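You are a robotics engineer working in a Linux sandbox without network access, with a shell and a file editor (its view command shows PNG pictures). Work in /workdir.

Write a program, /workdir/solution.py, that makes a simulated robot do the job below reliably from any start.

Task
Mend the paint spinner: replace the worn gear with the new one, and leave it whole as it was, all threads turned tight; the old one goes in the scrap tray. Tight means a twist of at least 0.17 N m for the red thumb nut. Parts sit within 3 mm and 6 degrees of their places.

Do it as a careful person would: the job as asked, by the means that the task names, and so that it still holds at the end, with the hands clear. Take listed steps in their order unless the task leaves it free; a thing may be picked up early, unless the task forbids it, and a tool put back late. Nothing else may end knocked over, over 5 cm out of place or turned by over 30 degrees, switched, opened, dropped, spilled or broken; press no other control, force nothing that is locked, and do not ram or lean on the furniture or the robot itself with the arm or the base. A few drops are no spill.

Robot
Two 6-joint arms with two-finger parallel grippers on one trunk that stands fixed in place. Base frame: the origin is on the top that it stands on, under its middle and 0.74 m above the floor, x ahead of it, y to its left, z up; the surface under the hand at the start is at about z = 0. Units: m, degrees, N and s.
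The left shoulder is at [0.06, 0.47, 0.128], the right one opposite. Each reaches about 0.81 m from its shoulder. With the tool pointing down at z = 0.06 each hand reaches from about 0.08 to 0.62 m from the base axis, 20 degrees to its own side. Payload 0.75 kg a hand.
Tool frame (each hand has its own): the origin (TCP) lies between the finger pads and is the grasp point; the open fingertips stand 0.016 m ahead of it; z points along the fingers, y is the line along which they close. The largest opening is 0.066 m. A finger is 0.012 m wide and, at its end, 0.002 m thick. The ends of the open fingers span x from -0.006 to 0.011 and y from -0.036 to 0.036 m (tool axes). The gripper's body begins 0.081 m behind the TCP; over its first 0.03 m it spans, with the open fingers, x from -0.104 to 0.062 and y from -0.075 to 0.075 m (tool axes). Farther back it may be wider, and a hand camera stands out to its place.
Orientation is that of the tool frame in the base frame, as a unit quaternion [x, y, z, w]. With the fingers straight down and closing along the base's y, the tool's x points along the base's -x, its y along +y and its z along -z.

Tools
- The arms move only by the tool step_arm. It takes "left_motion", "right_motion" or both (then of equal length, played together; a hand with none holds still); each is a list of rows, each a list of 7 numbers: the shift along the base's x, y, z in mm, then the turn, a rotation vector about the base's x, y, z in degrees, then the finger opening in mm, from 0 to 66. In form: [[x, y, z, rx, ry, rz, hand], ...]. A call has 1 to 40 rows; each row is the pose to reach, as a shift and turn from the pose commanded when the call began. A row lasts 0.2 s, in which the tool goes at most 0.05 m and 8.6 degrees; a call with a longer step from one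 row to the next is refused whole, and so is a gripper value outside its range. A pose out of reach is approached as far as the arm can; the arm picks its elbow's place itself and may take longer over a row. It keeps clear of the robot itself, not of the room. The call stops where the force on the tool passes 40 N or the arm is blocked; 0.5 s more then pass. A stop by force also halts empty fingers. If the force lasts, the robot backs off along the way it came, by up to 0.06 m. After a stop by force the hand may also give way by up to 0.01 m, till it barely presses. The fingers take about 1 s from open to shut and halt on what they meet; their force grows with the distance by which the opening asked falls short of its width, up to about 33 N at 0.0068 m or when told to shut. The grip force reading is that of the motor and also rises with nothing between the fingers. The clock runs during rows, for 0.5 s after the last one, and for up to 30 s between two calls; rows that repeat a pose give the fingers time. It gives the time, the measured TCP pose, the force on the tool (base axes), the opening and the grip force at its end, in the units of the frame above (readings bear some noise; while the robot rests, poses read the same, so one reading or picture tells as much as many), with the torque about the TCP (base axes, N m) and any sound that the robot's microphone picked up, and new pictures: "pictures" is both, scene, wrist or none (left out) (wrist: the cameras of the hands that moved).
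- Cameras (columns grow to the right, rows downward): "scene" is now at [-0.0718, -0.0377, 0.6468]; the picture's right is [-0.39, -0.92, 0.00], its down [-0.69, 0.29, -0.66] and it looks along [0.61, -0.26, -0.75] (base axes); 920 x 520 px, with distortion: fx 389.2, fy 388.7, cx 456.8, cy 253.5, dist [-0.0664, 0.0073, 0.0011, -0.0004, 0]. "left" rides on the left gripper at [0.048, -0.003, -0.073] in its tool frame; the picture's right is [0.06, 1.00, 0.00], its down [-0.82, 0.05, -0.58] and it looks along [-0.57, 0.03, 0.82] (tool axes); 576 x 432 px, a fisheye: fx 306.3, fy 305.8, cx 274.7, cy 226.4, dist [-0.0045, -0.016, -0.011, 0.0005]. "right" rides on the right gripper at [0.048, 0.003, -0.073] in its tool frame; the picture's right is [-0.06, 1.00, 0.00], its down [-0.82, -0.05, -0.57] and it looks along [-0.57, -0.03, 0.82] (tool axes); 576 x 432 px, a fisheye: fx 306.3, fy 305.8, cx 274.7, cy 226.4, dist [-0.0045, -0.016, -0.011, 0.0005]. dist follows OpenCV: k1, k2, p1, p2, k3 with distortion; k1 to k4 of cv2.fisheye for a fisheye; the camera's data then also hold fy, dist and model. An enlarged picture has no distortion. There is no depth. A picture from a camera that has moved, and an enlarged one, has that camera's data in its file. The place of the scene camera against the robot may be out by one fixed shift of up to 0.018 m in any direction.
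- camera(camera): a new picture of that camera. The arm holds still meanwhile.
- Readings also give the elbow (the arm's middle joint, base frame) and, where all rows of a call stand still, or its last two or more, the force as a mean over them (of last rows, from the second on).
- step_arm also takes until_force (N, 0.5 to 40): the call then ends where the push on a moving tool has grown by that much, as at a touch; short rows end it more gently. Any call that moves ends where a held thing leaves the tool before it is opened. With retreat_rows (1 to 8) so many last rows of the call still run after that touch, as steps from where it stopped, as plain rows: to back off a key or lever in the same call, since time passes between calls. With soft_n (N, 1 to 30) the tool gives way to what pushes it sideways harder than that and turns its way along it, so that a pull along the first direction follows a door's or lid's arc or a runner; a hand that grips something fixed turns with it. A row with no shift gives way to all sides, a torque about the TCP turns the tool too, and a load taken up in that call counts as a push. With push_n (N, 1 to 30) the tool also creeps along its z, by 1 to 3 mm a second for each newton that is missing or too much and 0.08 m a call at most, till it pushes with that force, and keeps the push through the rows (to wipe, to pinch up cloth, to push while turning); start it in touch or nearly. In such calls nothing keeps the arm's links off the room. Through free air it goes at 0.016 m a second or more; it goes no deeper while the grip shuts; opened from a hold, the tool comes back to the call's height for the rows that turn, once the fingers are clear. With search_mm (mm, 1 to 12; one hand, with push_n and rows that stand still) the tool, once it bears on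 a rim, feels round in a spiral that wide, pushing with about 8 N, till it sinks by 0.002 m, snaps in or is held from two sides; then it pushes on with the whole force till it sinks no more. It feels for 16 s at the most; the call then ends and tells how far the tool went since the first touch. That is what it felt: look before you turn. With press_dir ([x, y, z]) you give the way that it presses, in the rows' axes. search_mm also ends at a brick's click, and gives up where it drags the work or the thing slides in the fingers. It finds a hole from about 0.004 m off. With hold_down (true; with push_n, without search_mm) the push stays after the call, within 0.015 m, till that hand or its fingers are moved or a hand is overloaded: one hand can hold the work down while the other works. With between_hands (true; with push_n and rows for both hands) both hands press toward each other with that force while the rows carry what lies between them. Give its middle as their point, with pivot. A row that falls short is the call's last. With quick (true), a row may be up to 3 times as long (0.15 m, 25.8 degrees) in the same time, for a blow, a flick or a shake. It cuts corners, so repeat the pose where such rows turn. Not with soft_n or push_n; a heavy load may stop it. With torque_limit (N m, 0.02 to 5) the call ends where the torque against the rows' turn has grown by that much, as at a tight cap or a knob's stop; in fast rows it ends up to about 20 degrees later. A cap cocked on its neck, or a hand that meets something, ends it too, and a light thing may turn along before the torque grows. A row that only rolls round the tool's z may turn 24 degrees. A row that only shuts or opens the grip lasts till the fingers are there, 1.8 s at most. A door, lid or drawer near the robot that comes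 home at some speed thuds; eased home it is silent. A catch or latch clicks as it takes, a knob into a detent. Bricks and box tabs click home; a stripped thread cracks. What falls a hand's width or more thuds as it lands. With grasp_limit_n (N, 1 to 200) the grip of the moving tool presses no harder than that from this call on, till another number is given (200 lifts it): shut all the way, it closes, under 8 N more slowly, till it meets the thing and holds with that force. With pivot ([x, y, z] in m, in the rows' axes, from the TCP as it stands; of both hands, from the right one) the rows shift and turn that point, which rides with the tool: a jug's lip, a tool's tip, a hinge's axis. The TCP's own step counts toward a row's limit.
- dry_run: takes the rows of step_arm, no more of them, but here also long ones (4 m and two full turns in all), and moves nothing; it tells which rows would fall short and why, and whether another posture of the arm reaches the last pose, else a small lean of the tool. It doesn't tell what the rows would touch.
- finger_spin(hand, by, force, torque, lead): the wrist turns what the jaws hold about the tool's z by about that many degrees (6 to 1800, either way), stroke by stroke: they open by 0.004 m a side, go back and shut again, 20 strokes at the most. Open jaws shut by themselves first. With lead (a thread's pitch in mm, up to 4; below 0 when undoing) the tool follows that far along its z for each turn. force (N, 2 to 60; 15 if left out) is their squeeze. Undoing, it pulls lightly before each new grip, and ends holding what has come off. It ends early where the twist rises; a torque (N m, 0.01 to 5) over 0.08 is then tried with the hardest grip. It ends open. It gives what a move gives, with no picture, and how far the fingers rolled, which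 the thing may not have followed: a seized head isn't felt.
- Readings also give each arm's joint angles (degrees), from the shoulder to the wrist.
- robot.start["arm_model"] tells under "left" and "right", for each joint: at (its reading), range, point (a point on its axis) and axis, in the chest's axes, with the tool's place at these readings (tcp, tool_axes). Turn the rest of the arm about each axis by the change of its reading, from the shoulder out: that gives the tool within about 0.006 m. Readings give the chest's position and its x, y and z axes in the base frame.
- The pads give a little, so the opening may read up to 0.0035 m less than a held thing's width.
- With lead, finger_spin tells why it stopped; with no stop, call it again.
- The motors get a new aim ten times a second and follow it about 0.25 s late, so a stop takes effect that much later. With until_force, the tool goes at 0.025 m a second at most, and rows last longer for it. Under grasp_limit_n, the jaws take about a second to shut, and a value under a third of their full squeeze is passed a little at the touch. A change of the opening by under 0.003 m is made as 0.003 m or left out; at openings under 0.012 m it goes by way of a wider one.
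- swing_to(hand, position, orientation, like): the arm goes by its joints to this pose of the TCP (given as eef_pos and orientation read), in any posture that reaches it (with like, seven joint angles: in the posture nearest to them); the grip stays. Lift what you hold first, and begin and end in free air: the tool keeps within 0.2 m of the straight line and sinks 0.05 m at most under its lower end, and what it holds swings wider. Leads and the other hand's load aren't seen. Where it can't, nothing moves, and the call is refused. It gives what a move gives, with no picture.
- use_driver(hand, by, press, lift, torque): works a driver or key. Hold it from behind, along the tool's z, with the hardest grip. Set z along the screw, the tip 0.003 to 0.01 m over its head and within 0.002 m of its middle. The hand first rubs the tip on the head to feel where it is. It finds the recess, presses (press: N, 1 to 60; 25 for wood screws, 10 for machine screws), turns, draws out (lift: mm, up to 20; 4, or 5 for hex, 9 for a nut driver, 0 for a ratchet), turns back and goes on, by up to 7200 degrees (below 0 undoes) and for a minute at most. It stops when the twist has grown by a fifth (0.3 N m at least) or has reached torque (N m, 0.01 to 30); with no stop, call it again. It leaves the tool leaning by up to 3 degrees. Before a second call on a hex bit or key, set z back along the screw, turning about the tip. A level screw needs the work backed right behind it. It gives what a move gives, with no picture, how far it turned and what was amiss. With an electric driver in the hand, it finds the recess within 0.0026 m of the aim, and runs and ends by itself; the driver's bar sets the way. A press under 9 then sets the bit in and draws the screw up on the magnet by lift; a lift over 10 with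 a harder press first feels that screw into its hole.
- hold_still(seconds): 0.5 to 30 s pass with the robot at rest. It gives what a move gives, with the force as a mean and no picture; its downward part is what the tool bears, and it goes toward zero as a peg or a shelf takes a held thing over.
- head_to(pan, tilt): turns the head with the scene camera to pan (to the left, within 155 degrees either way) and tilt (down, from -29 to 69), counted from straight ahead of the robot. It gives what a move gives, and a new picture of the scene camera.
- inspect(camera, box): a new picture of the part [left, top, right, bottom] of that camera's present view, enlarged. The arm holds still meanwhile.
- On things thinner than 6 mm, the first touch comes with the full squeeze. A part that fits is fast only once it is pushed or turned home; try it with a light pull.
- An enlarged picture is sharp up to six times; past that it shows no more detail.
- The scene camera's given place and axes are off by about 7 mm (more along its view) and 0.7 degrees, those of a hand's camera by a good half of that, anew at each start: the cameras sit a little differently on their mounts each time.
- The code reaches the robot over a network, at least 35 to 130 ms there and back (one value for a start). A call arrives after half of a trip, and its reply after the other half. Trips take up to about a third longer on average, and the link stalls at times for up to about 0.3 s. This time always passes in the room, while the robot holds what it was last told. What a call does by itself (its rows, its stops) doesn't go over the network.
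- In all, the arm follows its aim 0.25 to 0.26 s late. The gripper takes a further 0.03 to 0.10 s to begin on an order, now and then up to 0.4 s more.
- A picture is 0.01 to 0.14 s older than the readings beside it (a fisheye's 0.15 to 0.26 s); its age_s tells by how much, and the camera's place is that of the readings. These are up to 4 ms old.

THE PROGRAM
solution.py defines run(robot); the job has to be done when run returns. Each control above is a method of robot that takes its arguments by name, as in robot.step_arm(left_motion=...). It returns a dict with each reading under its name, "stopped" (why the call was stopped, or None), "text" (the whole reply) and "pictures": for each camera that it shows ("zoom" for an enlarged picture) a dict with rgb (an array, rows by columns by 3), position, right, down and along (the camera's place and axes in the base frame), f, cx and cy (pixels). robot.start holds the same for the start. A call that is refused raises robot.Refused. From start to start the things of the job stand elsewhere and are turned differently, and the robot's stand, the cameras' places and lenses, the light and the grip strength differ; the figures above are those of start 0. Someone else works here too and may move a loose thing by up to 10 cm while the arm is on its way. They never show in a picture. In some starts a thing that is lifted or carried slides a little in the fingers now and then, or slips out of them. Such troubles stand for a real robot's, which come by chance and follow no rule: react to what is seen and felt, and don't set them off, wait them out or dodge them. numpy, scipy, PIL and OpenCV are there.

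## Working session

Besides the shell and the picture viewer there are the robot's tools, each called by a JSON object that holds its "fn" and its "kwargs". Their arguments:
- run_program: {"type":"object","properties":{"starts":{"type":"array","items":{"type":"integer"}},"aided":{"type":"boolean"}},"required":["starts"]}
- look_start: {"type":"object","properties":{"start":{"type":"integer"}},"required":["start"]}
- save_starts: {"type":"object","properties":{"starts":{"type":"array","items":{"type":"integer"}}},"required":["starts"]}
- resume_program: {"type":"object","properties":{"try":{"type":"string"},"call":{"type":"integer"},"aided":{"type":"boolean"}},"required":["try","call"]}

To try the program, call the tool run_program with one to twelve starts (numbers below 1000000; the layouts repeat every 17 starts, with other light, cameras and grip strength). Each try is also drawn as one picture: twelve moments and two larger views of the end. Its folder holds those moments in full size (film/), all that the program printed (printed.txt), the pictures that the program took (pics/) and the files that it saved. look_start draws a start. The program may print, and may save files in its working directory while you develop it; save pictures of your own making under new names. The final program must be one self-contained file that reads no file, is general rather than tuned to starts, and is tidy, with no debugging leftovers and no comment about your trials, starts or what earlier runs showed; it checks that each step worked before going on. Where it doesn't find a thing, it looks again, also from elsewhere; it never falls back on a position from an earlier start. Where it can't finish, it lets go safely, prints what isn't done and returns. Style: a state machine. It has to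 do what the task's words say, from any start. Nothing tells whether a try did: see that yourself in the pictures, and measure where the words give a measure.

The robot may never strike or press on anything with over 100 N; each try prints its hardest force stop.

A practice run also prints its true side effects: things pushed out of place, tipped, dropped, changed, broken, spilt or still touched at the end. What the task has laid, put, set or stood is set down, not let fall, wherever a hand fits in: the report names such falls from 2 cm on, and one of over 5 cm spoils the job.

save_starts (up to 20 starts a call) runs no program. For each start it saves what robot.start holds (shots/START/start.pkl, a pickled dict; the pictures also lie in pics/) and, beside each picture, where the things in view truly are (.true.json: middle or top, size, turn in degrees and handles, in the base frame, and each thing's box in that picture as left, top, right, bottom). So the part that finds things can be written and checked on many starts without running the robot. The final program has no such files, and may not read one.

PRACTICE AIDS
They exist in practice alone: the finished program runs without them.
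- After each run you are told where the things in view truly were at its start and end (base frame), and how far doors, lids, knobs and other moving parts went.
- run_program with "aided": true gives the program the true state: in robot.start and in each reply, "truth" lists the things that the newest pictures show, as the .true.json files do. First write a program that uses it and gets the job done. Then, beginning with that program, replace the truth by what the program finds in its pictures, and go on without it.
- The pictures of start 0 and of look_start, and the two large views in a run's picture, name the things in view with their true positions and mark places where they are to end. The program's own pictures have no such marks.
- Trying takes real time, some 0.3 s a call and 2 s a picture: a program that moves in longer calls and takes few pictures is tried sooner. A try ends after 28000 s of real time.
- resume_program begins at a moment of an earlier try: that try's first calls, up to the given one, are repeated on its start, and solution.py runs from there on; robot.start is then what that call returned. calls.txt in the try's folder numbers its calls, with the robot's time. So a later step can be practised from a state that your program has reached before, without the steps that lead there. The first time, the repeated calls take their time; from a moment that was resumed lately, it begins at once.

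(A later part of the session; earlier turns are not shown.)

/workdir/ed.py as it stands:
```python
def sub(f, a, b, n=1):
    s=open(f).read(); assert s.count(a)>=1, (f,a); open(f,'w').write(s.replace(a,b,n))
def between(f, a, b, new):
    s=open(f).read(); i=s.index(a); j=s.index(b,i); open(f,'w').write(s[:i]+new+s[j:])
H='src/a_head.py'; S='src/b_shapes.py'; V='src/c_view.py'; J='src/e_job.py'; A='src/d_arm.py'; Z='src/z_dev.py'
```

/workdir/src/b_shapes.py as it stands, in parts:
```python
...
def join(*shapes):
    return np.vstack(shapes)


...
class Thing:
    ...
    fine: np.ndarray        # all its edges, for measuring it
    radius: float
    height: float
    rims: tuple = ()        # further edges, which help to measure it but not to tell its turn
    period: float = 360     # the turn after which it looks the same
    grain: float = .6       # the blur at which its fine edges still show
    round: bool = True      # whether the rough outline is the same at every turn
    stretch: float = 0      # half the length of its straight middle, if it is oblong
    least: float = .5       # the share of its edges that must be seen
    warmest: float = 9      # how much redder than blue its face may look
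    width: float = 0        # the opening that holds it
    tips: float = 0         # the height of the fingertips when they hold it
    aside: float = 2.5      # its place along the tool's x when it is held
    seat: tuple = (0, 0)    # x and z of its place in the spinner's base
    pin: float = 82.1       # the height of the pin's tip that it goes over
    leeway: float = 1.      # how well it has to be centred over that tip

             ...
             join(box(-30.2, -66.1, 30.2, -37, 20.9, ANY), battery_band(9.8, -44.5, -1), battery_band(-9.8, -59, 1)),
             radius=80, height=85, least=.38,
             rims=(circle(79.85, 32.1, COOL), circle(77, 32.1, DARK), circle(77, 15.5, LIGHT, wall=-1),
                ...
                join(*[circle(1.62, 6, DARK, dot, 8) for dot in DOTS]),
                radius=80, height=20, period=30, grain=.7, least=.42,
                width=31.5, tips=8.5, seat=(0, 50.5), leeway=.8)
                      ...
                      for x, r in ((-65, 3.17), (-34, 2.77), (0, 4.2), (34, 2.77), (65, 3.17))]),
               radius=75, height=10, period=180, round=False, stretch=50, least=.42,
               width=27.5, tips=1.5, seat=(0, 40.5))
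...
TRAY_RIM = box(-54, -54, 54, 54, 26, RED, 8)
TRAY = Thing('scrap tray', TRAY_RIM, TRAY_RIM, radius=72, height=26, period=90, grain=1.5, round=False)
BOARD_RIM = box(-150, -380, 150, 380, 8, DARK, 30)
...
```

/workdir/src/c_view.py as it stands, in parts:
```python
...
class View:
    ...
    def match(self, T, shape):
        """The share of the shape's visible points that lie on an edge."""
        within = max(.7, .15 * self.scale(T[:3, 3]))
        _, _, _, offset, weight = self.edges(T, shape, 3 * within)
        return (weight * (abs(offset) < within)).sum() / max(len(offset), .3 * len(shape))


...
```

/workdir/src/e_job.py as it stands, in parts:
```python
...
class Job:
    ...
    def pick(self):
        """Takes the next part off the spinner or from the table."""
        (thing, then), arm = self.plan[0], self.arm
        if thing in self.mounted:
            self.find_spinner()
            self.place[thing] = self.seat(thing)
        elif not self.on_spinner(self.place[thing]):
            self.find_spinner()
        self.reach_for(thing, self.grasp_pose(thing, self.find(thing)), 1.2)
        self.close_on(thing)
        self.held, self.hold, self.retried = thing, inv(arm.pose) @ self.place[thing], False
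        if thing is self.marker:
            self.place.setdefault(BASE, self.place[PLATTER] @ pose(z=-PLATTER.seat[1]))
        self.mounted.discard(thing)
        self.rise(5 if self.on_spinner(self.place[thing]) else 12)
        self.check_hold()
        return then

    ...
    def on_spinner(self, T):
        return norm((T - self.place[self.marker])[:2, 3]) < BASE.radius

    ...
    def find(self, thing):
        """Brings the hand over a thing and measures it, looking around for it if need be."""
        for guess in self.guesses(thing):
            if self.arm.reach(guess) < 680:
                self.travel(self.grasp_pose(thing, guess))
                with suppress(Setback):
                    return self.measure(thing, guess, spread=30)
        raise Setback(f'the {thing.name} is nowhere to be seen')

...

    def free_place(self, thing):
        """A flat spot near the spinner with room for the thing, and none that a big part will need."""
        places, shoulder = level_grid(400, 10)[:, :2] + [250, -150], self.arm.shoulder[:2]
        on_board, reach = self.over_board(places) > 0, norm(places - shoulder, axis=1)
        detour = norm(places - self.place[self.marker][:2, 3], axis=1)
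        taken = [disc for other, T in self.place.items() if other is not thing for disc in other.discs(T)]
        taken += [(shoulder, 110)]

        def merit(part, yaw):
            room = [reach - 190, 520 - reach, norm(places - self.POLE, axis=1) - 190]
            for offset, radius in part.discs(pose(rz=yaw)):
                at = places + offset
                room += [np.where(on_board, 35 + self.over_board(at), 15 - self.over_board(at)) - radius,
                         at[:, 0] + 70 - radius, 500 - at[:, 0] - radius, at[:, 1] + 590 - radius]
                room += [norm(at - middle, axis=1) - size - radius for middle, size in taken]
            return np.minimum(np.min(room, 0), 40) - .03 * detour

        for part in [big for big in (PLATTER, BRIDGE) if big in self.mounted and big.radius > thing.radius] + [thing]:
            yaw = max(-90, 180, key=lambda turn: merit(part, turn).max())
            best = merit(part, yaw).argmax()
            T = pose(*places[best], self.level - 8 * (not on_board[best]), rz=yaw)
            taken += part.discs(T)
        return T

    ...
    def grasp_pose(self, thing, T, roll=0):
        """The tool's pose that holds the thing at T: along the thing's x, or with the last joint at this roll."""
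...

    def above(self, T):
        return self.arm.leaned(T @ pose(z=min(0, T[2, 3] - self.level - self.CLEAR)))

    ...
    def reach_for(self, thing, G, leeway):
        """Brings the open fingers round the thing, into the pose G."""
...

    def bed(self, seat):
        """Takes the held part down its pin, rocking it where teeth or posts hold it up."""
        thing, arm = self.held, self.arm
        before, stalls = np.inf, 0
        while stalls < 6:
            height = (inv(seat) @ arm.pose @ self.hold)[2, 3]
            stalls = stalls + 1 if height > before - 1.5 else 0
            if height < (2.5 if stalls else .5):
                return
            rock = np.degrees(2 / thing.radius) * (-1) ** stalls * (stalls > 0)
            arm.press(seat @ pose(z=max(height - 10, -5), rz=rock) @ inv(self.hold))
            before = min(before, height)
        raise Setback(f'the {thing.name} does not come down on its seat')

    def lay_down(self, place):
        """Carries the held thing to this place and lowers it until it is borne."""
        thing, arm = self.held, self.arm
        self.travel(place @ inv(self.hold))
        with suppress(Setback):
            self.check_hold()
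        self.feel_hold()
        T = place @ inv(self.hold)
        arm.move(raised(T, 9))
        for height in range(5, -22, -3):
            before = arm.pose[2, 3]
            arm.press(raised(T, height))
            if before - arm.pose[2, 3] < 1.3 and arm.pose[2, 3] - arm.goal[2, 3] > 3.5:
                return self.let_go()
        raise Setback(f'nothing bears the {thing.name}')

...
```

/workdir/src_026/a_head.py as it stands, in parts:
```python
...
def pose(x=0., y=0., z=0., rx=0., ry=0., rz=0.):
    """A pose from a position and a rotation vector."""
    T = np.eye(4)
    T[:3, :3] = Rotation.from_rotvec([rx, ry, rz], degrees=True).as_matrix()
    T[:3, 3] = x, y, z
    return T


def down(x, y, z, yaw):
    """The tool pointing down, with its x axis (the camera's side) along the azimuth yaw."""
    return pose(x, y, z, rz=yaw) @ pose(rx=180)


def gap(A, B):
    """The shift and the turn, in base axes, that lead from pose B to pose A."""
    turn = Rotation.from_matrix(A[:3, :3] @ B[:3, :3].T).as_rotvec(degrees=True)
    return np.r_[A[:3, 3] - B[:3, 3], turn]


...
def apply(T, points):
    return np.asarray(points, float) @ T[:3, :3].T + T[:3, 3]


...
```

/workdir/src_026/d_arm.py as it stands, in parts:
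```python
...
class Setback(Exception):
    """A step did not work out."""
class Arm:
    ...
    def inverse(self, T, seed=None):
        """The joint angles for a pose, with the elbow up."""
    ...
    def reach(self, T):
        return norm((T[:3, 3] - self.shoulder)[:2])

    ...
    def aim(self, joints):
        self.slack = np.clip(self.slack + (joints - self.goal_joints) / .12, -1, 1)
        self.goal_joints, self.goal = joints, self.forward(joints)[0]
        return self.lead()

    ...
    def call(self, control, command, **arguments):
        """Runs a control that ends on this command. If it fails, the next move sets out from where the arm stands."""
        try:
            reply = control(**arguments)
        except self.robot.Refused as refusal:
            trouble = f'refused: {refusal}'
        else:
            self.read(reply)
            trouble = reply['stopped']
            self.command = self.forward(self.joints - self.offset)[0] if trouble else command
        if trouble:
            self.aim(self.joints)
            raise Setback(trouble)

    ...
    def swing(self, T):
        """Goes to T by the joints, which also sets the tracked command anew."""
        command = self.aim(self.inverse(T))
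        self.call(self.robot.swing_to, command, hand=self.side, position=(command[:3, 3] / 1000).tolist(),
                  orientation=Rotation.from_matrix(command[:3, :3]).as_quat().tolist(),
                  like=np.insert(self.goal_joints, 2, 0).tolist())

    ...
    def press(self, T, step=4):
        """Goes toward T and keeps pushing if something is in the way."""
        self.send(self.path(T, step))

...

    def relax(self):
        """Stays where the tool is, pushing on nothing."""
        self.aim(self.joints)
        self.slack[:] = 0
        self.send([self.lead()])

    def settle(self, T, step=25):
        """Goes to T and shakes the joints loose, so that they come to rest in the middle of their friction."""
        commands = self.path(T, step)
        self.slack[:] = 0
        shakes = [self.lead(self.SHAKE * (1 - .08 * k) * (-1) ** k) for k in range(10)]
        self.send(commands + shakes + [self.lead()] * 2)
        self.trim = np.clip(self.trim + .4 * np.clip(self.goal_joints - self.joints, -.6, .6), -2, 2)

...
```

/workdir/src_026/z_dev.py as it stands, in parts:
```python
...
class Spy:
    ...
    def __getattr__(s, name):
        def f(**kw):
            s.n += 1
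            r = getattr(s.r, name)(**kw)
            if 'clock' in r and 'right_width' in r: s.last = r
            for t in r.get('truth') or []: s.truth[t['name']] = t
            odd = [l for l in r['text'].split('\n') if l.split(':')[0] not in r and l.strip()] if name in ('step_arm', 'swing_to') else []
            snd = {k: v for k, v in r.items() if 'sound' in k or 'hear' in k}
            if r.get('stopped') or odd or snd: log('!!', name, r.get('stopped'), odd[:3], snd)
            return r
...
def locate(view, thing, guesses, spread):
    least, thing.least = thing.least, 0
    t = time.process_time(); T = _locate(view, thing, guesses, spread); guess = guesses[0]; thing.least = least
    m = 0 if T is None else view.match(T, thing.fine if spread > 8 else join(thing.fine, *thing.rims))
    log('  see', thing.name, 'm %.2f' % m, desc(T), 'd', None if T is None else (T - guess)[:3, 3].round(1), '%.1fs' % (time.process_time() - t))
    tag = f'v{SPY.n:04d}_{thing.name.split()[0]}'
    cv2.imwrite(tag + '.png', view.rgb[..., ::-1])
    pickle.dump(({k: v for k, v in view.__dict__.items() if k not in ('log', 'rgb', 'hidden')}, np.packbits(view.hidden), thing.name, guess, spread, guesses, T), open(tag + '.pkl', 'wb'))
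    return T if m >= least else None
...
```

```bash
cd /workdir; grep -h 'see scrap' runs/02[14]*/printed.txt | awk '{print $7}' | sort | head -3; sed -n '/STATE PICK new gear/,/STATE PICK black/p' runs/024_start67/printed.txt | cut -c1-140 | head -100
```

```text
0.74
0.80
0.80
[215 324s] STATE PICK new gear real 1069
[216 328s]     move [286.6 -21.5 133.4] e [-2.48 -1.28  0.06 -0.32  0.18  0.1 ] w 36.4 F [-4.3, -7.4, -4.4]
[217 328s]   see spinner m 0.70 [289.2 -22.6   6.1] tilt [-0.  0.] yaw -79.3 d [-0.6 -0.  -0.2] 0.2s
[218 331s]     move [ 331.7 -154.   133.6] e [-0.86  0.71  0.27  0.22 -0.12 -0.09] w 36.4 F [1.1, 1.8, -0.4]
[219 331s]   see new gear m 0.94 [ 330.1 -156.6    9. ] tilt [0.2 0.3] yaw 0.9 d [-0.8 -0.   1. ] 0.3s
[220 333s]     move [ 330.4 -155.6  133.2] e [-1.78 -1.53 -0.14 -0.06  0.17 -0.06] w 36.4 F [-3.1, -4.2, -1.5]
[221 337s]     settle [ 334.8 -152.    51.1] e [ 0.42 -0.32 -0.99 -0.   -0.16 -0.02] w 36.4 F [1.3, 2.5, -0.8]
[222 337s]   see new gear m 0.99 [ 330.7 -156.5    8.1] tilt [0.  0.1] yaw 0.8 d [ 0.5  0.1 -0.9] 0.3s
[223 339s]     press [ 330.9 -154.5   33.5] e [-0.95  0.12  0.33  0.16  0.23 -0.08] w 36.4 F [-3.6, -3.4, 1.5]
[224 339s]     press [ 331.3 -154.1   32.8] e [-0.34  0.76  1.04  0.31  0.11 -0.08] w 36.4 F [-2.3, -2.1, 2.3]
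[226 342s]     grip [ 330.7 -153.6   32.7] e [-0.59  0.51 -0.09  0.17  0.2   0.1 ] w 14.3 F [-2.7, -2.4, -0.4] q7 -0.4 tw -0.07
[227 345s]     move [ 330.3 -153.8  134.5] e [-0.99  0.26  1.19  0.18  0.13  0.17] w 14.3 F [-0.1, -0.1, -1.2]
[228 345s]   see new gear m 0.94 [ 329.1 -155.   109.7] tilt [0.  0.1] yaw 1.4 d [-1.2  1.7 -0.2] 0.3s
[228 345s]   hold [ 1.6 -0.  24.8] tilt [-0.3 -0.5] yaw -3.5
[228 345s] STATE FIT new gear real 1128
[229 348s]     move [295.  -56.  134.3] e [-1.02 -2.26  0.98 -0.03  0.07  0.01] w 14.3 F [0.1, -1.5, -1.2]
[230 348s]   see new gear m 0.91 [295.  -57.7 109.4] tilt [0.1 0.1] yaw -79.3 d [-0.   0.  -0.1] 0.3s
[230 348s]   hold [ 1.6 -0.  24.9] tilt [-0.3 -0.4] yaw -3.5
[231 348s]   see spinner m 0.67 [289.6 -22.8   6.2] tilt [0.  0.1] yaw -79.3 d [ 0.5 -0.2  0. ] 2.5s
[232 355s]     settle [297.2 -54.7  86. ] e [ 0.92 -0.91  1.39  0.15 -0.25  0.03] w 14.3 F [2.5, 3.6, 0.0]
[233 355s]   see new gear m 0.94 [297.5 -56.   61.1] tilt [-0.7 -0.9] yaw -79.3 d [-0. -0.  0.] 0.3s
[233 355s]   hold [ 1.6  0.  24.9] tilt [-0.3 -0.4] yaw -3.6
[234 355s]   see spinner m 0.56 [291.3 -22.3   6.2] tilt [-0.4 -0.3] yaw -79.1 d [1.7 0.5 0. ] 2.4s
[235 361s]     settle [296.9 -52.5  85.3] e [-0.64  1.18  0.88  0.36 -0.02 -0.01] w 14.3 F [2.8, 3.9, 0.5]
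[236 364s]     settle [296.8 -53.5  85.4] e [-0.75  0.19  0.96 -0.05  0.05 -0.01] w 14.3 F [-0.6, -1.4, -0.6]
[237 367s]     settle [296.  -54.5  84.4] e [-1.55 -0.81 -0.03 -0.23  0.36 -0.01] w 14.3 F [-3.0, -4.7, -3.2]
[238 371s]     settle [297.4 -53.2  85.1] e [-0.14  0.49  0.67  0.2  -0.02  0.06] w 14.3 F [-1.1, -1.0, -1.5]
[239 371s]   see new gear m 0.92 [297.8 -54.3  60.2] tilt [-0.8 -1.3] yaw -78.9 d [-0. -0.  0.] 0.3s
[239 371s]   hold [ 1.6  0.  24.9] tilt [-0.3 -0.3] yaw -3.7
[240 371s]   see spinner m 0.55 [289.4 -22.4   6.7] tilt [ 0.1 -0.3] yaw -80.6 d [-1.9 -0.1  0.5] 2.5s
[241 377s]     settle [296.2 -54.6  85.4] e [ 0.79 -0.68  0.55 -0.15 -0.12 -0.07] w 14.3 F [0.2, 0.2, -0.8]
[242 380s]     settle [296.9 -53.3  85.6] e [ 1.5   0.63  0.76  0.17 -0.11  0.  ] w 14.3 F [2.2, 2.2, -0.5]
[243 383s]     settle [295.6 -54.9  83.5] e [ 0.2  -0.97 -1.33 -0.16  0.2  -0.07] w 14.3 F [-2.8, -5.3, -2.7]
[244 387s]     settle [295.6 -53.2  83.8] e [ 0.2   0.72 -1.03  0.16  0.05 -0.08] w 14.3 F [2.9, 6.5, 0.1]
[245 387s]   see new gear m 0.92 [295.8 -54.3  58.9] tilt [-0.3 -1.3] yaw -80.6 d [-0. -0.  0.] 0.3s
[245 387s]   hold [ 1.6  0.  24.8] tilt [-0.3 -0.3] yaw -3.8
[246 387s]   see spinner m 0.56 [289.7 -22.6   6.4] tilt [ 0.1 -0.1] yaw -78.5 d [ 0.3 -0.2 -0.2] 2.5s
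[247 393s]     settle [296.8 -52.6  83.5] e [-0.04  1.07 -1.23 -0.01  0.05 -0.18] w 14.3 F [2.4, 5.3, 0.7]
[248 396s]     settle [296.1 -54.   83.7] e [-0.75 -0.33 -1.03 -0.34  0.19 -0.01] w 14.3 F [-0.7, -0.1, -0.8]
[249 396s]   see new gear m 0.92 [296.3 -55.4  58.8] tilt [-0.2 -0.6] yaw -78.5 d [-0.  0. -0.] 0.3s
[249 396s]   hold [ 1.6  0.1 24.8] tilt [-0.3 -0.2] yaw -3.9
[250 396s]   see spinner m 0.58 [289.6 -22.6   6.5] tilt [-0. -0.] yaw -79.4 d [-0.1  0.   0. ] 2.5s
[251 401s]     press [296.9 -53.1  77.1] e [ 0.84  1.94  7.27  0.96 -0.63 -0.02] w 14.3 F [-2.5, -5.9, 7.8]
[252 402s]     press [297.  -52.9  77. ] e [ 1.19  2.58 11.2   1.3  -0.79 -0.02] w 14.3 F [-2.9, -3.5, 12.1]
[253 402s]   see new gear m 0.93 [297.  -54.6  52.2] tilt [ 0.4 -0. ] yaw -78.3 d [-0.1 -0.1  0.1] 0.3s
[253 402s]   hold [ 1.6  0.2 24.7] tilt [-0.1  0.2] yaw -4.1
FIT: the new gear missed its pin
[253 402s] STATE RECOVER new gear real 1312
[254 406s]     move [295.  -55.4 134.9] e [-0.82  0.05  1.56  0.31 -0.16 -0.  ] w 14.3 F [-3.1, -3.9, -0.7]
[255 407s] STATE FIT new gear real 1332
[256 409s]     move [289.4 -21.8 133.5] e [ 0.28 -1.68  0.16 -0.15 -0.06  0.13] w 14.3 F [-0.1, -0.3, -1.4]
[257 409s]   see spinner m 0.73 [289.5 -22.5   6.2] tilt [-0.1 -0. ] yaw -79.3 d [-0.1  0.1 -0.3] 0.8s
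[258 411s]     move [296.3 -54.5 135.5] e [ 1.15 -0.48  2.16  0.39 -0.16 -0.09] w 14.3 F [0.5, 2.4, -1.3]
[259 411s]   see new gear m 0.90 [296.5 -56.1 110.7] tilt [-0.2 -0.4] yaw -79.3 d [-0. -0.  0.] 0.3s
[259 411s]   hold [ 1.6  0.2 24.7] tilt [-0.1  0.3] yaw -4.2
[260 411s]   see spinner m 0.69 [289.5 -22.3   6.5] tilt [ 0.  -0.1] yaw -79.3 d [0.1 0.2 0.3] 2.7s
[261 418s]     settle [297.1 -53.3  84.8] e [ 0.94  0.09  0.12  0.02 -0.16 -0.06] w 14.3 F [4.2, 6.4, 0.2]
[262 418s]   see new gear m 0.92 [297.5 -54.6  60.1] tilt [-0.6 -0.9] yaw -79.3 d [ 0. -0.  0.] 0.3s
[262 418s]   hold [ 1.6  0.2 24.7] tilt [-0.1  0.2] yaw -4.2
[263 418s]   see spinner m 0.55 [289.8 -22.6   6.7] tilt [0.  0.1] yaw -80.3 d [ 0.2 -0.3  0.2] 2.5s
[264 424s]     settle [294.8 -53.2  84.9] e [-1.03  0.42 -0.05  0.07  0.03  0.19] w 14.3 F [0.0, 0.6, -1.7]
[265 427s]     settle [294.9 -53.2  84.7] e [-0.92  0.42 -0.25  0.15 -0.04 -0.06] w 14.3 F [2.6, 4.2, -0.2]
[266 431s]     settle [296.2 -54.2  84.3] e [ 0.38 -0.57 -0.65  0.07  0.03  0.1 ] w 14.3 F [2.5, 3.6, -0.9]
[267 431s]   see new gear m 0.92 [296.5 -55.5  59.6] tilt [-0.4 -0.8] yaw -80.1 d [ 0. -0.  0.] 0.3s
[267 431s]   hold [ 1.6  0.2 24.7] tilt [-0.1  0.2] yaw 4.3
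[268 431s]   see spinner m 0.59 [289.9 -21.7   6.4] tilt [ 0.1 -0.2] yaw -79.4 d [ 0.1  0.9 -0.3] 2.5s
[269 437s]     settle [295.9 -54.1  84.5] e [-0.34 -1.09 -0.02 -0.3  -0.01 -0.03] w 14.3 F [0.7, 1.0, -1.5]
[270 440s]     settle [296.6 -51.6  86.7] e [ 0.37  1.4   2.19  0.38 -0.26  0.06] w 14.3 F [2.4, 4.5, 0.3]
[271 444s]     settle [295.1 -55.   83.9] e [-1.14 -1.99 -0.61 -0.41  0.22  0.06] w 14.3 F [-4.6, -5.2, -2.4]
[272 447s]     settle [296.9 -52.1  86.2] e [ 0.67  0.9   1.69  0.22 -0.28  0.06] w 14.3 F [0.8, 1.8, -0.2]
[273 450s]     settle [296.3 -52.4  85.5] e [ 0.07  0.61  0.99  0.11 -0.04 -0.19] w 14.3 F [1.0, 1.4, 0.5]
[274 450s]   see new gear m 0.92 [296.8 -53.5  60.8] tilt [-0.5 -1.2] yaw -79.4 d [-0.  0.  0.] 0.3s
[274 450s]   hold [ 1.6  0.2 24.7] tilt [-0.1  0.2] yaw 4.1
[275 450s]   see spinner m 0.61 [289.7 -22.7   6.4] tilt [ 0. -0.] yaw -79.3 d [-0.2 -1.  -0. ] 2.5s
[276 456s]     settle [295.3 -55.2  83. ] e [-0.75 -1.46 -1.58 -0.17  0.07  0.05] w 14.3 F [-2.5, -3.6, -1.7]
[277 460s]     settle [296.2 -54.3  84. ] e [ 0.14 -0.55 -0.58 -0.35  0.22  0.13] w 14.3 F [-2.3, -3.5, -2.4]
[278 460s]   see new gear m 0.94 [296.6 -55.7  59.3] tilt [-0.3 -0.5] yaw -79.1 d [ 0. -0.  0.] 0.3s
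[278 460s]   hold [ 1.6  0.2 24.7] tilt [-0.1  0.1] yaw 4.0
[279 460s]   see spinner m 0.61 [289.7 -22.7   6.2] tilt [ 0.1 -0. ] yaw -79.4 d [ 0.  -0.  -0.2] 2.6s
[280 464s]     press [296.7 -52.6  77.1] e [ 1.45  2.55  7.69  1.23 -0.68  0.12] w 14.3 F [-1.6, -4.4, 8.1]
[281 465s]     press [296.8 -52.4  77. ] e [ 1.8   3.2  11.61  1.56 -0.85  0.12] w 14.3 F [-3.0, -6.2, 12.4]
[282 465s]   see new gear m 0.96 [297.2 -54.1  52.5] tilt [0.  0.2] yaw -79.0 d [-0.1 -0.2  0.2] 0.3s
[282 465s]   hold [ 1.8  0.3 24.5] tilt [0.4 0.5] yaw 3.9
FIT: the new gear missed its pin
[282 465s] STATE RECOVER new gear real 1550
[283 470s]     move [295.4 -54.2 134. ] e [ 0.38  1.37  0.65  0.36 -0.14  0.14] w 14.3 F [4.6, 8.3, 1.0]
[284 471s] STATE PARK new gear real 1566
[285 473s]     move [ 219.8 -246.1  135.3] e [ 0.71  3.12  1.98  0.43 -0.31  0.15] w 14.3 F [4.0, 6.2, 0.7]
[286 473s]   see new gear m 0.88 [ 220.  -247.5  110.7] tilt [-0.2 -0.3] yaw -89.7 d [-0. -0.  0.] 0.3s
[286 473s]   hold [ 1.8  0.3 24.5] tilt [0.6 0.6] yaw 3.7
[287 476s]     move [ 221.3 -245.5   40.7] e [ 1.37  2.89  0.86  0.17 -0.22  0.14] w 14.3 F [2.4, 2.2, -0.8]
[288 476s]     press [ 220.6 -246.2   35.7] e [ 0.73  2.26 -0.13  0.49 -0.23  0.05] w 14.3 F [0.6, 1.6, 3.4]
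[289 477s]     press [ 220.7 -246.6   32.7] e [ 0.74  1.84 -0.14  0.32 -0.23  0.12] w 14.3 F [0.3, 2.0, 3.9]
[290 478s]     press [ 220.7 -246.4   32.2] e [ 0.75  2.04  2.37  0.4  -0.31  0.11] w 14.3 F [-1.6, 0.0, 12.1]
[291 479s]     press [ 220.5 -245.9   31.7] e [ 0.56  2.53  4.87  0.57 -0.31  0.03] w 14.3 F [-2.0, -2.7, 17.5]
[293 481s]     grip [ 220.9 -245.5   31.5] e [ 0.41  0.4  -0.2   0.08 -0.08  0.08] w 36.4 F [1.5, 3.4, -2.2] q7 -39.4 tw -0.03
[294 483s]     move [ 219.4 -246.6  132.9] e [-1.07 -0.69 -0.41 -0.05  0.16  0.08] w 36.4 F [0.5, -0.2, -1.0]
[295 483s]   see new gear m 0.99 [ 220.6 -248.     8.6] tilt [-0.   0.2] yaw -89.5 d [-0.1 -0.9  1.8] 0.3s
[295 483s] STATE PICK new gear real 1607
[296 486s]     move [289.7 -22.5 132.2] e [ 0.24 -2.23 -1.12 -0.02  0.18 -0.18] w 36.4 F [-1.8, -2.9, -1.3]
```

```bash
cd /workdir; sed -n '/STATE FIT new gear/,/STATE PICK black/p' runs/024_start51/printed.txt | cut -c1-140 | head -60
```

```text
[226 380s] STATE FIT new gear real 1163
[227 383s]     move [ 296.4 -111.4  134.6] e [ 0.12 -1.81  1.22  0.1   0.01 -0.01] w 14.0 F [0.3, -0.4, -0.7]
[228 383s]   see new gear m 0.89 [ 296.1 -112.6  110.1] tilt [-0.2 -0.3] yaw -96.7 d [-0.   0.   0.1] 0.3s
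[228 383s]   hold [ 1.3  0.2 24.5] tilt [-0.  -0.2] yaw 1.6
[229 383s]   see spinner m 0.64 [299.6 -76.9   6.7] tilt [ 0. -0.] yaw -96.8 d [-0.4 -0.1  0.1] 2.5s
[230 389s]     settle [ 297.5 -109.6   82.9] e [ 1.03 -0.91 -1.76 -0.17 -0.   -0.06] w 14.0 F [2.9, 4.7, -1.3]
[231 389s]   see new gear m 0.88 [ 297.3 -110.6   58.4] tilt [-0.5 -0.8] yaw -96.9 d [-0. -0.  0.] 0.3s
[231 389s]   hold [ 1.4  0.2 24.5] tilt [-0.1 -0.2] yaw 1.7
[232 389s]   see spinner m 0.57 [299.9 -77.1   6.6] tilt [ 0. -0.] yaw -96.9 d [ 0.4 -0.2 -0. ] 2.4s
[233 395s]     settle [ 297.1 -108.5   84.3] e [ 0.32  0.32 -0.32  0.13 -0.06 -0.06] w 14.0 F [-0.6, -1.5, -0.9]
[234 395s]   see new gear m 0.86 [ 297.  -109.4   59.8] tilt [-0.6 -1. ] yaw -97.0 d [ 0.  0. -0.] 0.3s
[234 395s]   hold [ 1.3  0.2 24.5] tilt [-0.  -0.2] yaw 1.8
[235 395s]   see spinner m 0.58 [299.7 -76.9   6.6] tilt [-0.1 -0.1] yaw -96.8 d [-0.2  0.2 -0. ] 2.6s
[236 402s]     settle [ 296.8 -109.2   85. ] e [ 0.36 -0.45  0.4  -0.28  0.12 -0.09] w 14.0 F [2.0, 3.0, -1.7]
[237 402s]   see new gear m 0.89 [ 296.7 -110.2   60.5] tilt [-0.6 -0.7] yaw -96.9 d [-0.  0. -0.] 0.3s
[237 402s]   hold [ 1.3  0.2 24.5] tilt [-0.1 -0.2] yaw 1.8
[238 402s]   see spinner m 0.59 [299.6 -77.    6.6] tilt [ 0.1 -0. ] yaw -96.9 d [-0.1 -0.1  0. ] 2.4s
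[239 406s]     press [ 297.2 -107.9   77.2] e [ 1.72  2.33  7.53  1.08 -0.62 -0.09] w 14.0 F [-3.8, -6.0, 8.1]
[240 407s]     press [ 297.9 -107.3   76.1] e [ 2.73  3.41 10.45  1.37 -0.91 -0.08] w 13.6 F [-3.4, -5.7, 11.7]
[241 407s]   see new gear m 0.87 [ 297.5 -109.5   52.6] tilt [0.4 4.3] yaw -96.8 d [-0.2 -1.   1. ] 0.3s
[241 407s]   hold [ 2.4  0.3 23.5] tilt [4.5 0.1] yaw 1.7
FIT: the new gear missed its pin
[241 407s] STATE RECOVER new gear real 1271
[242 411s]     move [ 295.  -110.2  135.5] e [-0.2   0.47  2.08  0.43 -0.21  0.01] w 13.6 F [2.1, 2.4, -0.1]
[243 412s] STATE FIT new gear real 1282
[244 414s]     move [301.3 -73.6 134.6] e [ 1.15  1.03  1.22  0.41 -0.22 -0.11] w 13.6 F [1.0, 2.0, -0.8]
[245 414s]   see spinner m 0.66 [299.9 -77.    6.6] tilt [-0.2 -0.3] yaw -96.6 d [0.2 0.1 0. ] 3.3s
[246 419s]     move [ 293.9 -116.1  134.4] e [-1.3   1.56  1.32  0.28 -0.16  0.05] w 13.6 F [0.4, 2.4, -1.6]
[247 419s]   see new gear m 0.83 [ 293.7 -116.4  110.8] tilt [-0.3 -0.6] yaw -96.6 d [ 0. -0.  0.] 0.3s
[247 419s]   hold [ 2.4  0.2 23.5] tilt [4.6 0.1] yaw 1.7
[248 419s]   see spinner m 0.63 [299.7 -76.6   6.7] tilt [-0.  -0.1] yaw -96.8 d [-0.2  0.3  0.1] 2.6s
[249 425s]     settle [ 296.5 -109.1   84.4] e [ 0.17  0.18  0.67  0.14 -0.09 -0.18] w 13.6 F [1.5, 2.5, -0.9]
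[250 425s]   see new gear m 0.85 [ 296.5 -109.1   60.8] tilt [-0.7 -1.1] yaw -97.0 d [ 0.  0. -0.] 0.3s
[250 425s]   hold [ 2.4  0.2 23.5] tilt [4.6 0.1] yaw 1.7
[251 425s]   see spinner m 0.56 [300.1 -76.8   6.7] tilt [-0.2 -0.1] yaw -96.7 d [ 0.5 -0.1  0. ] 2.4s
[252 430s]     press [ 296.1 -110.4   70. ] e [ 0.75  0.39  1.13  0.16 -0.17 -0.22] w 13.6 F [-2.4, -4.5, 1.1]
[253 430s]   see new gear m 0.81 [ 295.7 -111.1   46.4] tilt [0.2 0.5] yaw -97.1 d [ 0. -0.  0.] 0.3s
[253 430s]   hold [ 2.4  0.2 23.5] tilt [4.6 0. ] yaw 1.8
[254 431s]     press [ 296.7 -110.2   60.6] e [ 0.49 -0.09  0.61 -0.21  0.18  0.15] w 13.6 F [-0.3, -0.6, 4.0]
[255 432s]     press [ 296.4 -110.2   51.6] e [ 0.14 -0.08  1.01 -0.22  0.02  0.15] w 13.6 F [0.3, 0.1, 4.1]
[256 434s]     press [ 296.4 -110.1   48.3] e [ 0.2   0.01  5.72 -0.13  0.1   0.16] w 13.6 F [-0.2, -1.7, 14.6]
[257 434s]     press [ 296.4 -110.1   48.3] e [ 0.2   0.01  5.72 -0.13  0.1   0.16] w 13.6 F [-0.2, -2.0, 14.8]
[259 436s]     grip [ 295.9 -109.9   48.7] e [-0.5   0.2   0.4   0.09  0.08 -0.16] w 35.7 F [-0.9, -0.1, -1.9] q7 -30.6 tw 0.00
[260 439s]     move [ 296.4 -109.4  134.8] e [-0.09  0.64  1.4   0.14 -0.04  0.07] w 35.7 F [0.7, -0.9, -1.2]
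[261 439s]   see spinner m 0.64 [299.5 -76.6   6.7] tilt [-0.  -0.1] yaw -96.7 d [-0.6  0.1 -0.1] 2.5s
[262 439s]   see new gear m 0.92 [ 295.1 -111.1   24.9] tilt [-0. -0.] yaw -96.6 d [-0.4 -0.6  1. ] 0.3s
[262 439s] STATE PICK black gear real 1410
```

```bash
cd /workdir; cat > sk.py <<'E'
import glob,re,numpy as np,sys
np.set_printoptions(precision=2,suppress=True,linewidth=170)
S=np.array([60,-470,128.]); R=[]
for f in sorted(glob.glob(sys.argv[1]+'*/printed.txt')):
    last=None
    for l in open(f):
        m=re.search(r'STATE (\w+) (.*) real',l)
        if m: st=m[1]; nm=m[2]
        m=re.search(r'(settle|press|move|grip) \[(.*?)\] e \[(.*?)\]',l)
        if not m: continue
        p=np.array(m[2].split(),float); e=np.array(m[3].split(),float)
        if m[1]=='press' and last is not None:
            p0,e0=last; a=p0-S; r0=np.hypot(*a[:2]); u=np.r_[a[:2]/r0,0]; t=np.cross([0,0,1],u)
            r1=np.sqrt(a@a-(p-S)[2]**2)
            R.append((f[5:17],st,nm,r0,(p-p0)[2],(p-S)@u-r1,(p-S)@t,e[2],(e-e0)[3:]@t,e0[:3]@u,e0[3:]@t))
        last=(p,e) if m[1]=='settle' else None
for sel,name in ((lambda r:r[1]=='FIT' and r[7]<3,'fit free'),(lambda r:r[1]=='FIT' and r[7]>=3,'fit blocked'),(lambda r:r[1]!='FIT','reach')):
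    A=np.array([r[3:] for r in R if sel(r)]); print(name,len(A),'reach dz radial tang ez pitch e0r e0p\n',A.mean(0),'\n',A.std(0))
for nm in 'new gear','black gear','bridge','platter','red nut':
    A=np.array([r[3:] for r in R if r[1]=='FIT' and r[2]==nm and r[7]<3]); print(nm,len(A),A.mean(0),A.std(0)[2:4])
for r in R:
    if r[1]=='FIT' and (r[7]>=3 or r[2]=='new gear'): print(r[:3],np.array(r[3:]))
E
python3 sk.py 'runs/02[14]'
```

```text
fit free 113 reach dz radial tang ez pitch e0r e0p
 [490.03 -14.09   0.01   0.06   0.49  -0.13  -0.     0.03] 
 [17.82  1.99  0.8   0.38  1.24  0.32  0.47  0.2 ]
fit blocked 14 reach dz radial tang ez pitch e0r e0p
 [488.58  -8.42   0.39  -0.02   6.18  -0.87   0.01   0.08] 
 [18.42  2.37  1.1   0.33  1.45  0.46  0.53  0.25]
reach 349 reach dz radial tang ez pitch e0r e0p
 [463.2  -15.59   0.03  -0.01   0.17  -0.05   0.01   0.01] 
 [70.27  2.95  0.92  0.43  1.45  0.39  0.66  0.22]
new gear 24 [469.42 -13.95   0.49  -0.05   0.85  -0.28   0.01   0.04] [0.4  0.38]
black gear 25 [496.71 -14.42   0.06   0.16   0.13  -0.06  -0.09   0.02] [1.   0.32]
bridge 23 [495.67 -14.43  -0.08   0.18   0.36  -0.07   0.08  -0.01] [0.77 0.3 ]
platter 23 [496.25 -14.3   -0.43   0.11  -0.3   -0.04   0.03   0.07] [0.75 0.31]
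red nut 18 [493.1  -13.1    0.01  -0.13   1.7   -0.21  -0.04   0.01] [0.62 0.49]
('021_start18/', 'FIT', 'new gear') [472.85 -13.2    0.62  -0.28   0.37  -0.42  -0.45   0.16]
('021_start18/', 'FIT', 'bridge') [496.38 -13.7   -0.01   0.22   3.    -0.56   0.87  -0.24]
('021_start18/', 'FIT', 'red nut') [493.34  -7.6   -0.39  -0.12   6.27  -0.83  -0.31  -0.01]
('021_start19/', 'FIT', 'new gear') [464.77 -10.9    0.52  -0.8    2.65  -0.74   0.14   0.12]
('021_start20/', 'FIT', 'new gear') [463.33 -10.6   -0.51  -0.19   1.99  -0.3    0.8    0.02]
('021_start21/', 'FIT', 'new gear') [468.83 -14.3    0.56   0.41  -0.37  -0.22  -0.33   0.1 ]
('021_start21/', 'FIT', 'red nut') [492.17  -5.6   -1.56  -0.03   6.68  -0.34  -0.74   0.11]
('021_start23/', 'FIT', 'new gear') [493.19 -15.     1.09   0.21   0.09  -0.14  -0.26   0.  ]
('021_start24/', 'FIT', 'new gear') [481.87 -16.2    0.8    0.21  -0.19  -0.04  -0.19  -0.05]
('021_start25/', 'FIT', 'new gear') [463.87 -11.9    0.09   0.13   0.97  -0.31  -0.3    0.08]
('021_start26/', 'FIT', 'new gear') [477.58  -8.5   -1.18   0.22   7.19  -0.07   0.66  -0.57]
('021_start26/', 'FIT', 'new gear') [478.88 -17.8    0.8   -0.67  -0.64   0.02   0.73  -0.13]
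('021_start26/', 'FIT', 'red nut') [499.01 -11.7    0.65  -0.28   6.04  -0.77   0.37  -0.09]
('021_start27/', 'FIT', 'new gear') [423.25 -13.7    0.48  -0.28   1.64  -0.29   0.04   0.09]
('021_start28/', 'FIT', 'new gear') [479.29 -13.8   -0.02   0.19   1.01  -0.03   0.21  -0.06]
('021_start28/', 'FIT', 'platter') [511.52  -8.8    0.17  -0.58   4.76  -0.81   0.69   0.16]
('021_start29/', 'FIT', 'new gear') [479.68 -12.     0.92   0.06   2.56  -0.75  -0.74   0.33]
('021_start30/', 'FIT', 'new gear') [465.76 -14.7    0.6    0.33   0.63  -0.22   0.12  -0.07]
('021_start30/', 'FIT', 'red nut') [493.37  -6.5   -0.14  -0.02   5.81  -0.54   0.22   0.14]
('024_start13/', 'FIT', 'new gear') [470.74 -13.4   -0.18   0.03   2.2   -0.21   0.48  -0.05]
('024_start32/', 'FIT', 'new gear') [465.02 -14.     0.4   -0.53   1.23  -0.29   0.08   0.12]
('024_start32/', 'FIT', 'platter') [496.57  -5.7   -0.07   0.44   7.51  -1.05  -0.12   0.12]
('024_start32/', 'FIT', 'platter') [495.94  -6.9    0.41  -0.22   7.41  -0.91  -0.76   0.21]
('024_start4/p', 'FIT', 'new gear') [467.52 -15.     0.43   0.02  -0.81  -0.07   0.36  -0.1 ]
('024_start41/', 'FIT', 'new gear') [473.68 -13.2    1.3   -0.62   1.57  -0.48  -0.6    0.2 ]
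('024_start43/', 'FIT', 'new gear') [480.64 -16.     0.26   0.74   0.46  -0.2   -0.14   0.04]
('024_start43/', 'FIT', 'red nut') [505.5  -10.4    0.42   0.18   5.9   -0.74   0.12   0.03]
('024_start48/', 'FIT', 'new gear') [466.98 -13.7    0.64  -0.24   0.29  -0.34  -0.35   0.01]
('024_start51/', 'FIT', 'new gear') [431.57  -7.8    2.15   0.38   7.53  -1.54  -0.18   0.3 ]
('024_start51/', 'FIT', 'new gear') [431.49 -14.4    0.39  -0.38   1.13  -0.06   0.24  -0.17]
('024_start58/', 'FIT', 'new gear') [475.91  -9.9    0.17   0.22   0.62  -0.7   -0.32   0.4 ]
('024_start63/', 'FIT', 'new gear') [479.57 -17.4    1.1    0.52  -0.41  -0.32  -0.32   0.22]
('024_start65/', 'FIT', 'new gear') [466.45 -13.7    0.32  -0.19   2.    -0.15   0.43  -0.12]
('024_start67/', 'FIT', 'new gear') [478.33  -6.6    1.83  -0.25   7.27  -1.54  -0.66   0.39]
('024_start67/', 'FIT', 'new gear') [478.12  -6.9    2.41   0.41   7.69  -1.82  -0.41   0.41]
('024_start67/', 'FIT', 'new gear') [480.16 -15.1    0.54  -0.19   0.    -0.26   0.47  -0.1 ]
('024_start69/', 'FIT', 'new gear') [472.43 -14.9    0.39   0.15   1.47  -0.11   0.17  -0.04]
('024_start69/', 'FIT', 'red nut') [490.71 -11.2    0.75  -0.61   3.5   -0.72   0.37   0.11]
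```

```bash
cd /workdir; cat >> sk.py <<'E'
print()
for name,sel in (('fit',lambda r:r[1]=='FIT' and r[7]<3),('reach',lambda r:r[1]!='FIT' and r[7]<3),('gear',lambda r:r[1]=='FIT' and r[7]<3 and r[2]=='new gear')):
    A=np.array([r[3:] for r in R if sel(r)]); X=np.c_[np.ones(len(A)),A[:,6],A[:,7]]
    for col,n in ((2,'radial'),(5,'pitch')):
        c=np.linalg.lstsq(X,A[:,col],rcond=None)[0]; print(name,n,c,A[:,col].std(),(A[:,col]-X@c).std())
    X=np.c_[np.ones(len(A)),A[:,5]]; c=np.linalg.lstsq(X,A[:,2],rcond=None)[0]; print(' radial on dpitch',c,(A[:,2]-X@c).std())
import collections
per=collections.defaultdict(list)
for r in R:
    if r[7]<3 and r[3]>440: per[r[0]].append(r[5])
for k,v in per.items(): print(k,np.mean(v).round(2),np.std(v).round(2),len(v))
E
python3 sk.py 'runs/02[14]' | sed -n '/^$/,$p'
```

```text
fit radial [ 0.01 -0.87  0.24] 0.8027718852278346 0.6774847272783827
fit pitch [-0.1  -0.05 -1.16] 0.3172635335462919 0.22259173225916207
 radial on dpitch [-0.15 -1.29] 0.6908532425840419
reach radial [ 0.03 -0.26  1.31] 0.9225458672270753 0.8255863211753288
reach pitch [-0.03 -0.19 -1.54] 0.3859625417605673 0.2682010356327034
 radial on dpitch [-0.03 -1.51] 0.7141504828006858
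gear radial [ 0.54 -0.81 -0.97] 0.4040727462261688 0.3187643578499982
gear pitch [-0.22 -0.08 -1.41] 0.2115414756124959 0.114003121391091
 radial on dpitch [ 0.42 -0.24] 0.40073884664080833
021_start18/ -0.01 1.19 15
021_start19/ -0.08 0.82 15
021_start20/ 0.01 0.92 19
021_start21/ 0.12 0.74 16
021_start23/ -0.01 0.82 13
021_start24/ 0.25 0.99 19
021_start25/ -0.4 0.96 15
021_start26/ -0.23 0.96 15
021_start27/ -0.27 0.87 13
021_start28/ 0.27 0.75 19
021_start29/ 0.16 0.69 15
021_start30/ -0.24 0.98 16
024_start13/ 0.19 0.75 17
024_start32/ -0.09 1.02 17
024_start4/p 0.16 1.14 16
024_start41/ 0.08 0.94 19
024_start43/ -0.07 0.92 17
024_start48/ -0.18 0.59 16
024_start51/ 0.0 0.72 14
024_start58/ -0.1 1.01 17
024_start63/ -0.04 0.99 15
024_start65/ -0.17 0.47 11
024_start67/ 0.34 0.69 16
024_start69/ 0.03 0.86 15
```

```bash
cd /workdir; cat > e1.py <<'E'
from ed import *
# thresholds
sub(S,"    least: float = .5       # the share","    least: float = .42      # the share")
sub(S,"radius=80, height=85, least=.38,","radius=80, height=85,")
sub(S,"grain=.7, least=.42,","grain=.7,")
sub(S,"stretch=50, least=.42,","stretch=50,")
sub(S,"period=90, grain=1.5, round=False)","period=90, grain=1.5, round=False, least=.55)")
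# arm
sub(A,"""            trouble = reply['stopped']
""","""            trouble = reply['stopped'] or 'out of reach' in reply['text'] and 'the arm has fallen short'
""")
sub(A,"""        command = self.aim(self.inverse(T))
        self.call(self.robot.swing_to""","""        self.trim[:] = 0
        command = self.aim(self.inverse(T))
        self.call(self.robot.swing_to""")
sub(A,"""        self.trim = np.clip(""","""        if norm(gap(self.pose, self.goal)[:3]) > 15:
            raise Setback('the hand is held up')
        self.trim = np.clip(""")
sub(A,"""    def relax(self):""","""    def borne(self):
        \"\"\"Whether something keeps the tool from coming down.\"\"\"
        return self.pose[2, 3] > self.goal[2, 3] + 3.5

    def relax(self):""")
# job
sub(J,"self.reach_for(thing, self.grasp_pose(thing, self.find(thing)), 1.2)","self.reach_for(thing, self.roomy_grasp(thing, self.find(thing)), 1.2)")
sub(J,"""            if self.arm.reach(guess) < 680:
""","""            if 130 < self.arm.reach(guess) < 680 and norm(guess[:2, 3] - self.POLE) > 125:
""")
sub(J,"""        taken = [disc for other, T in self.place.items() if other is not thing for disc in other.discs(T)]
        taken += [(shoulder, 110)]
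""","""        taken = self.obstacles(thing)
""")
sub(J,"""    def free_place(self, thing):""","""    def obstacles(self, thing):
        \"\"\"Discs that cover the other things and the robot's own feet.\"\"\"
        discs = [disc for other, T in self.place.items() if other is not thing for disc in other.discs(T)]
        return discs + [(self.POLE, 110), (self.arm.shoulder[:2], 110)]

    def free_place(self, thing):""")
sub(J,"""    def above(self, T):""","""    def roomy_grasp(self, thing, T):
        \"\"\"The grasp of the thing at T, rolled if the open fingers would come too near to something else.\"\"\"
        def cramp(G):
            fingers = apply(G, [(0, side * (thing.width / 2 + 35), 0) for side in (-1, 1)])[:, :2]
            return max(0, *(size - norm(fingers - middle, axis=1).min() for middle, size in self.obstacles(thing)))

        rolls = [0] if self.on_spinner(T) else [0, 90, 45, -45]
        return min((self.grasp_pose(thing, T, roll) for roll in rolls), key=cramp)

    def above(self, T):""")
between(J,"    def bed(self, seat):","    def lay_down(","""    def bed(self, seat):
        \"\"\"Takes the held part down its pin until its seat bears it, rocking it where teeth or posts hold it up.\"\"\"
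        thing, arm = self.held, self.arm
        lowest, stalls = np.inf, 0
        while stalls < 6 and lowest > -6:
            height = (inv(seat) @ arm.pose @ self.hold)[2, 3]
            stalls = stalls + 1 if height > lowest - 1.5 else 0
            if height < (2.5 if stalls else 1) and arm.borne():
                return
            rock = np.degrees(2 / thing.radius) * (-1) ** stalls * (stalls > 0 and height > 1)
            arm.press(seat @ pose(z=max(height - 10, min(height, 0) - 5), rz=rock) @ inv(self.hold))
            lowest = min(lowest, height)
        raise Setback(f'the {thing.name} does not come down on its seat')

""")
sub(J,"if before - arm.pose[2, 3] < 1.3 and arm.pose[2, 3] - arm.goal[2, 3] > 3.5:","if before - arm.pose[2, 3] < 1.3 and arm.borne():")
sub(Z,"            if r.get('stopped') or odd or snd:","            odd += [l for l in r['text'].split('\\n') if 'reach' in l]\n            if r.get('stopped') or odd or snd:")
sub(Z,"    m = 0 if T is None else view.match(T, thing.fine if spread > 8 else join(thing.fine, *thing.rims))","    E = join(thing.fine, *thing.rims); m = 0 if T is None else np.sqrt(view.match(T, thing.fine if spread > 8 else E) * view.match(T, E))")
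E
PYTHONPATH=. python3 e1.py; python3 park.py | tail -26 | cut -c1-170; awk 'length>120{print FILENAME": "FNR": "length}' src/[a-e]*.py
```

```text
021_start18  red n  220  -50 room  35 pole 284  platt   90 -180 room  46 pole 234  bridg  240 -210 room  40 pole 366  black  360 -490 room  66 pole 645
021_start19  red n  230 -180 room  40 pole 341  platt   80 -190 room  45 pole 236  bridg  410 -200 room  39 pole 510  black  430 -340 room  40 pole 596
021_start20  red n  390 -440 room  48 pole 629  platt   90 -180 room  46 pole 234  bridg  240 -250 room  39 pole 390  black  290 -450 room  48 pole 570
021_start21  red n  300 -250 room  40 pole 438  platt   60 -200 room  45 pole 233  bridg  210 -200 room  40 pole 336  black  430 -270 room  39 pole 559
021_start23  red n  230 -250 room  40 pole 382  platt   80 -190 room  47 pole 236  bridg  280 -160 room  40 pole 375  black  290 -470 room  77 pole 586
021_start24  red n  320 -300 room  38 pole 484  platt   70 -190 room  45 pole 230  bridg  410 -240 room  40 pole 527  black  230 -310 room  38 pole 424
021_start25  red n  410 -160 room  44 pole 496  platt   90 -180 room  43 pole 234  bridg  310 -500 room 120 pole 622  black  240 -180 room  40 pole 349
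021_start26  red n  300 -360 room  39 pole 509  platt   50 -210 room  47 pole 237  bridg  390 -270 room  40 pole 524  black  290 -480 room  68 pole 594
021_start27  red n  230 -310 room  40 pole 424  platt   70 -190 room  47 pole 230  bridg  270 -220 room  40 pole 396  black  390 -120 room  28 pole 465
021_start28  red n  220 -140 room  37 pole 313  platt   80 -190 room  43 pole 236  bridg  420 -160 room  43 pole 505  black  430 -310 room  48 pole 579
021_start29  red n  240 -170 room  40 pole 344  platt   70 -190 room  58 pole 230  bridg  420 -170 room  39 pole 509  black  220 -260 room  40 pole 382
021_start30  red n  230  -20 room  35 pole 290  platt   90 -180 room  46 pole 234  bridg  240 -210 room  40 pole 366  black  440 -190 room  28 pole 534
024_start13  red n  230  -20 room  37 pole 290  platt   90 -180 room  46 pole 234  bridg  240 -210 room  44 pole 366  black  440 -190 room  29 pole 534
024_start32  red n  220 -270 room  40 pole 388  platt   60 -200 room  56 pole 233  bridg  270 -180 room  40 pole 375  black  430 -250 room  35 pole 550
024_start4  red n  300 -250 room  40 pole 438  platt   60 -200 room  45 pole 233  bridg  210 -200 room  40 pole 336  black  430 -280 room  42 pole 564
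024_start41  red n  240 -310 room  40 pole 431  platt   70 -190 room  41 pole 230  bridg  400 -250 room  42 pole 523  black  320 -360 room  42 pole 523
024_start43  red n  340 -340 room  41 pole 524  platt   60 -200 room  42 pole 233  bridg  430 -250 room  38 pole 550  black  420 -390 room  38 pole 618
024_start48  red n  240 -180 room  40 pole 349  platt   70 -190 room  65 pole 230  bridg  440 -170 room  36 pole 528  black  430 -390 room  43 pole 626
024_start51  red n  430 -230 room  45 pole 541  platt   90 -180 room  73 pole 234  bridg  430 -400 room  40 pole 632  black  340 -430 room  40 pole 587
024_start58  red n  300 -310 room  40 pole 475  platt   60 -200 room  50 pole 233  bridg  400 -250 room  43 pole 523  black  350 -390 room  42 pole 565
024_start63  red n  240 -170 room  40 pole 344  platt   60 -200 room  63 pole 233  bridg  420 -170 room  40 pole 509  black  220 -260 room  40 pole 382
024_start65  red n  430 -240 room  41 pole 545  platt   60 -200 room  35 pole 233  bridg  200 -190 room  35 pole 322  black  430 -390 room  43 pole 626
024_start67  red n  220 -150 room  40 pole 317  platt   80 -190 room  40 pole 236  bridg  290 -470 room 104 pole 586  black  420 -150 room  37 pole 502
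024_start69  red n  230  -30 room  41 pole 291  platt   80 -190 room  45 pole 236  bridg  230 -190 room  41 pole 346  black  370 -470 room  45 pole 637
[ 35. 284.  35. 230.  35. 322.  28. 350.] [ 40. 412.  49. 234.  46. 460.  44. 542.]
src/b_shapes.py: 76: 121
src/b_shapes.py: 121: 124
src/c_view.py: 162: 121
src/d_arm.py: 201: 121
src/e_job.py: 68: 124
src/e_job.py: 69: 123
src/e_job.py: 83: 122
src/e_job.py: 91: 134
src/e_job.py: 473: 123
```

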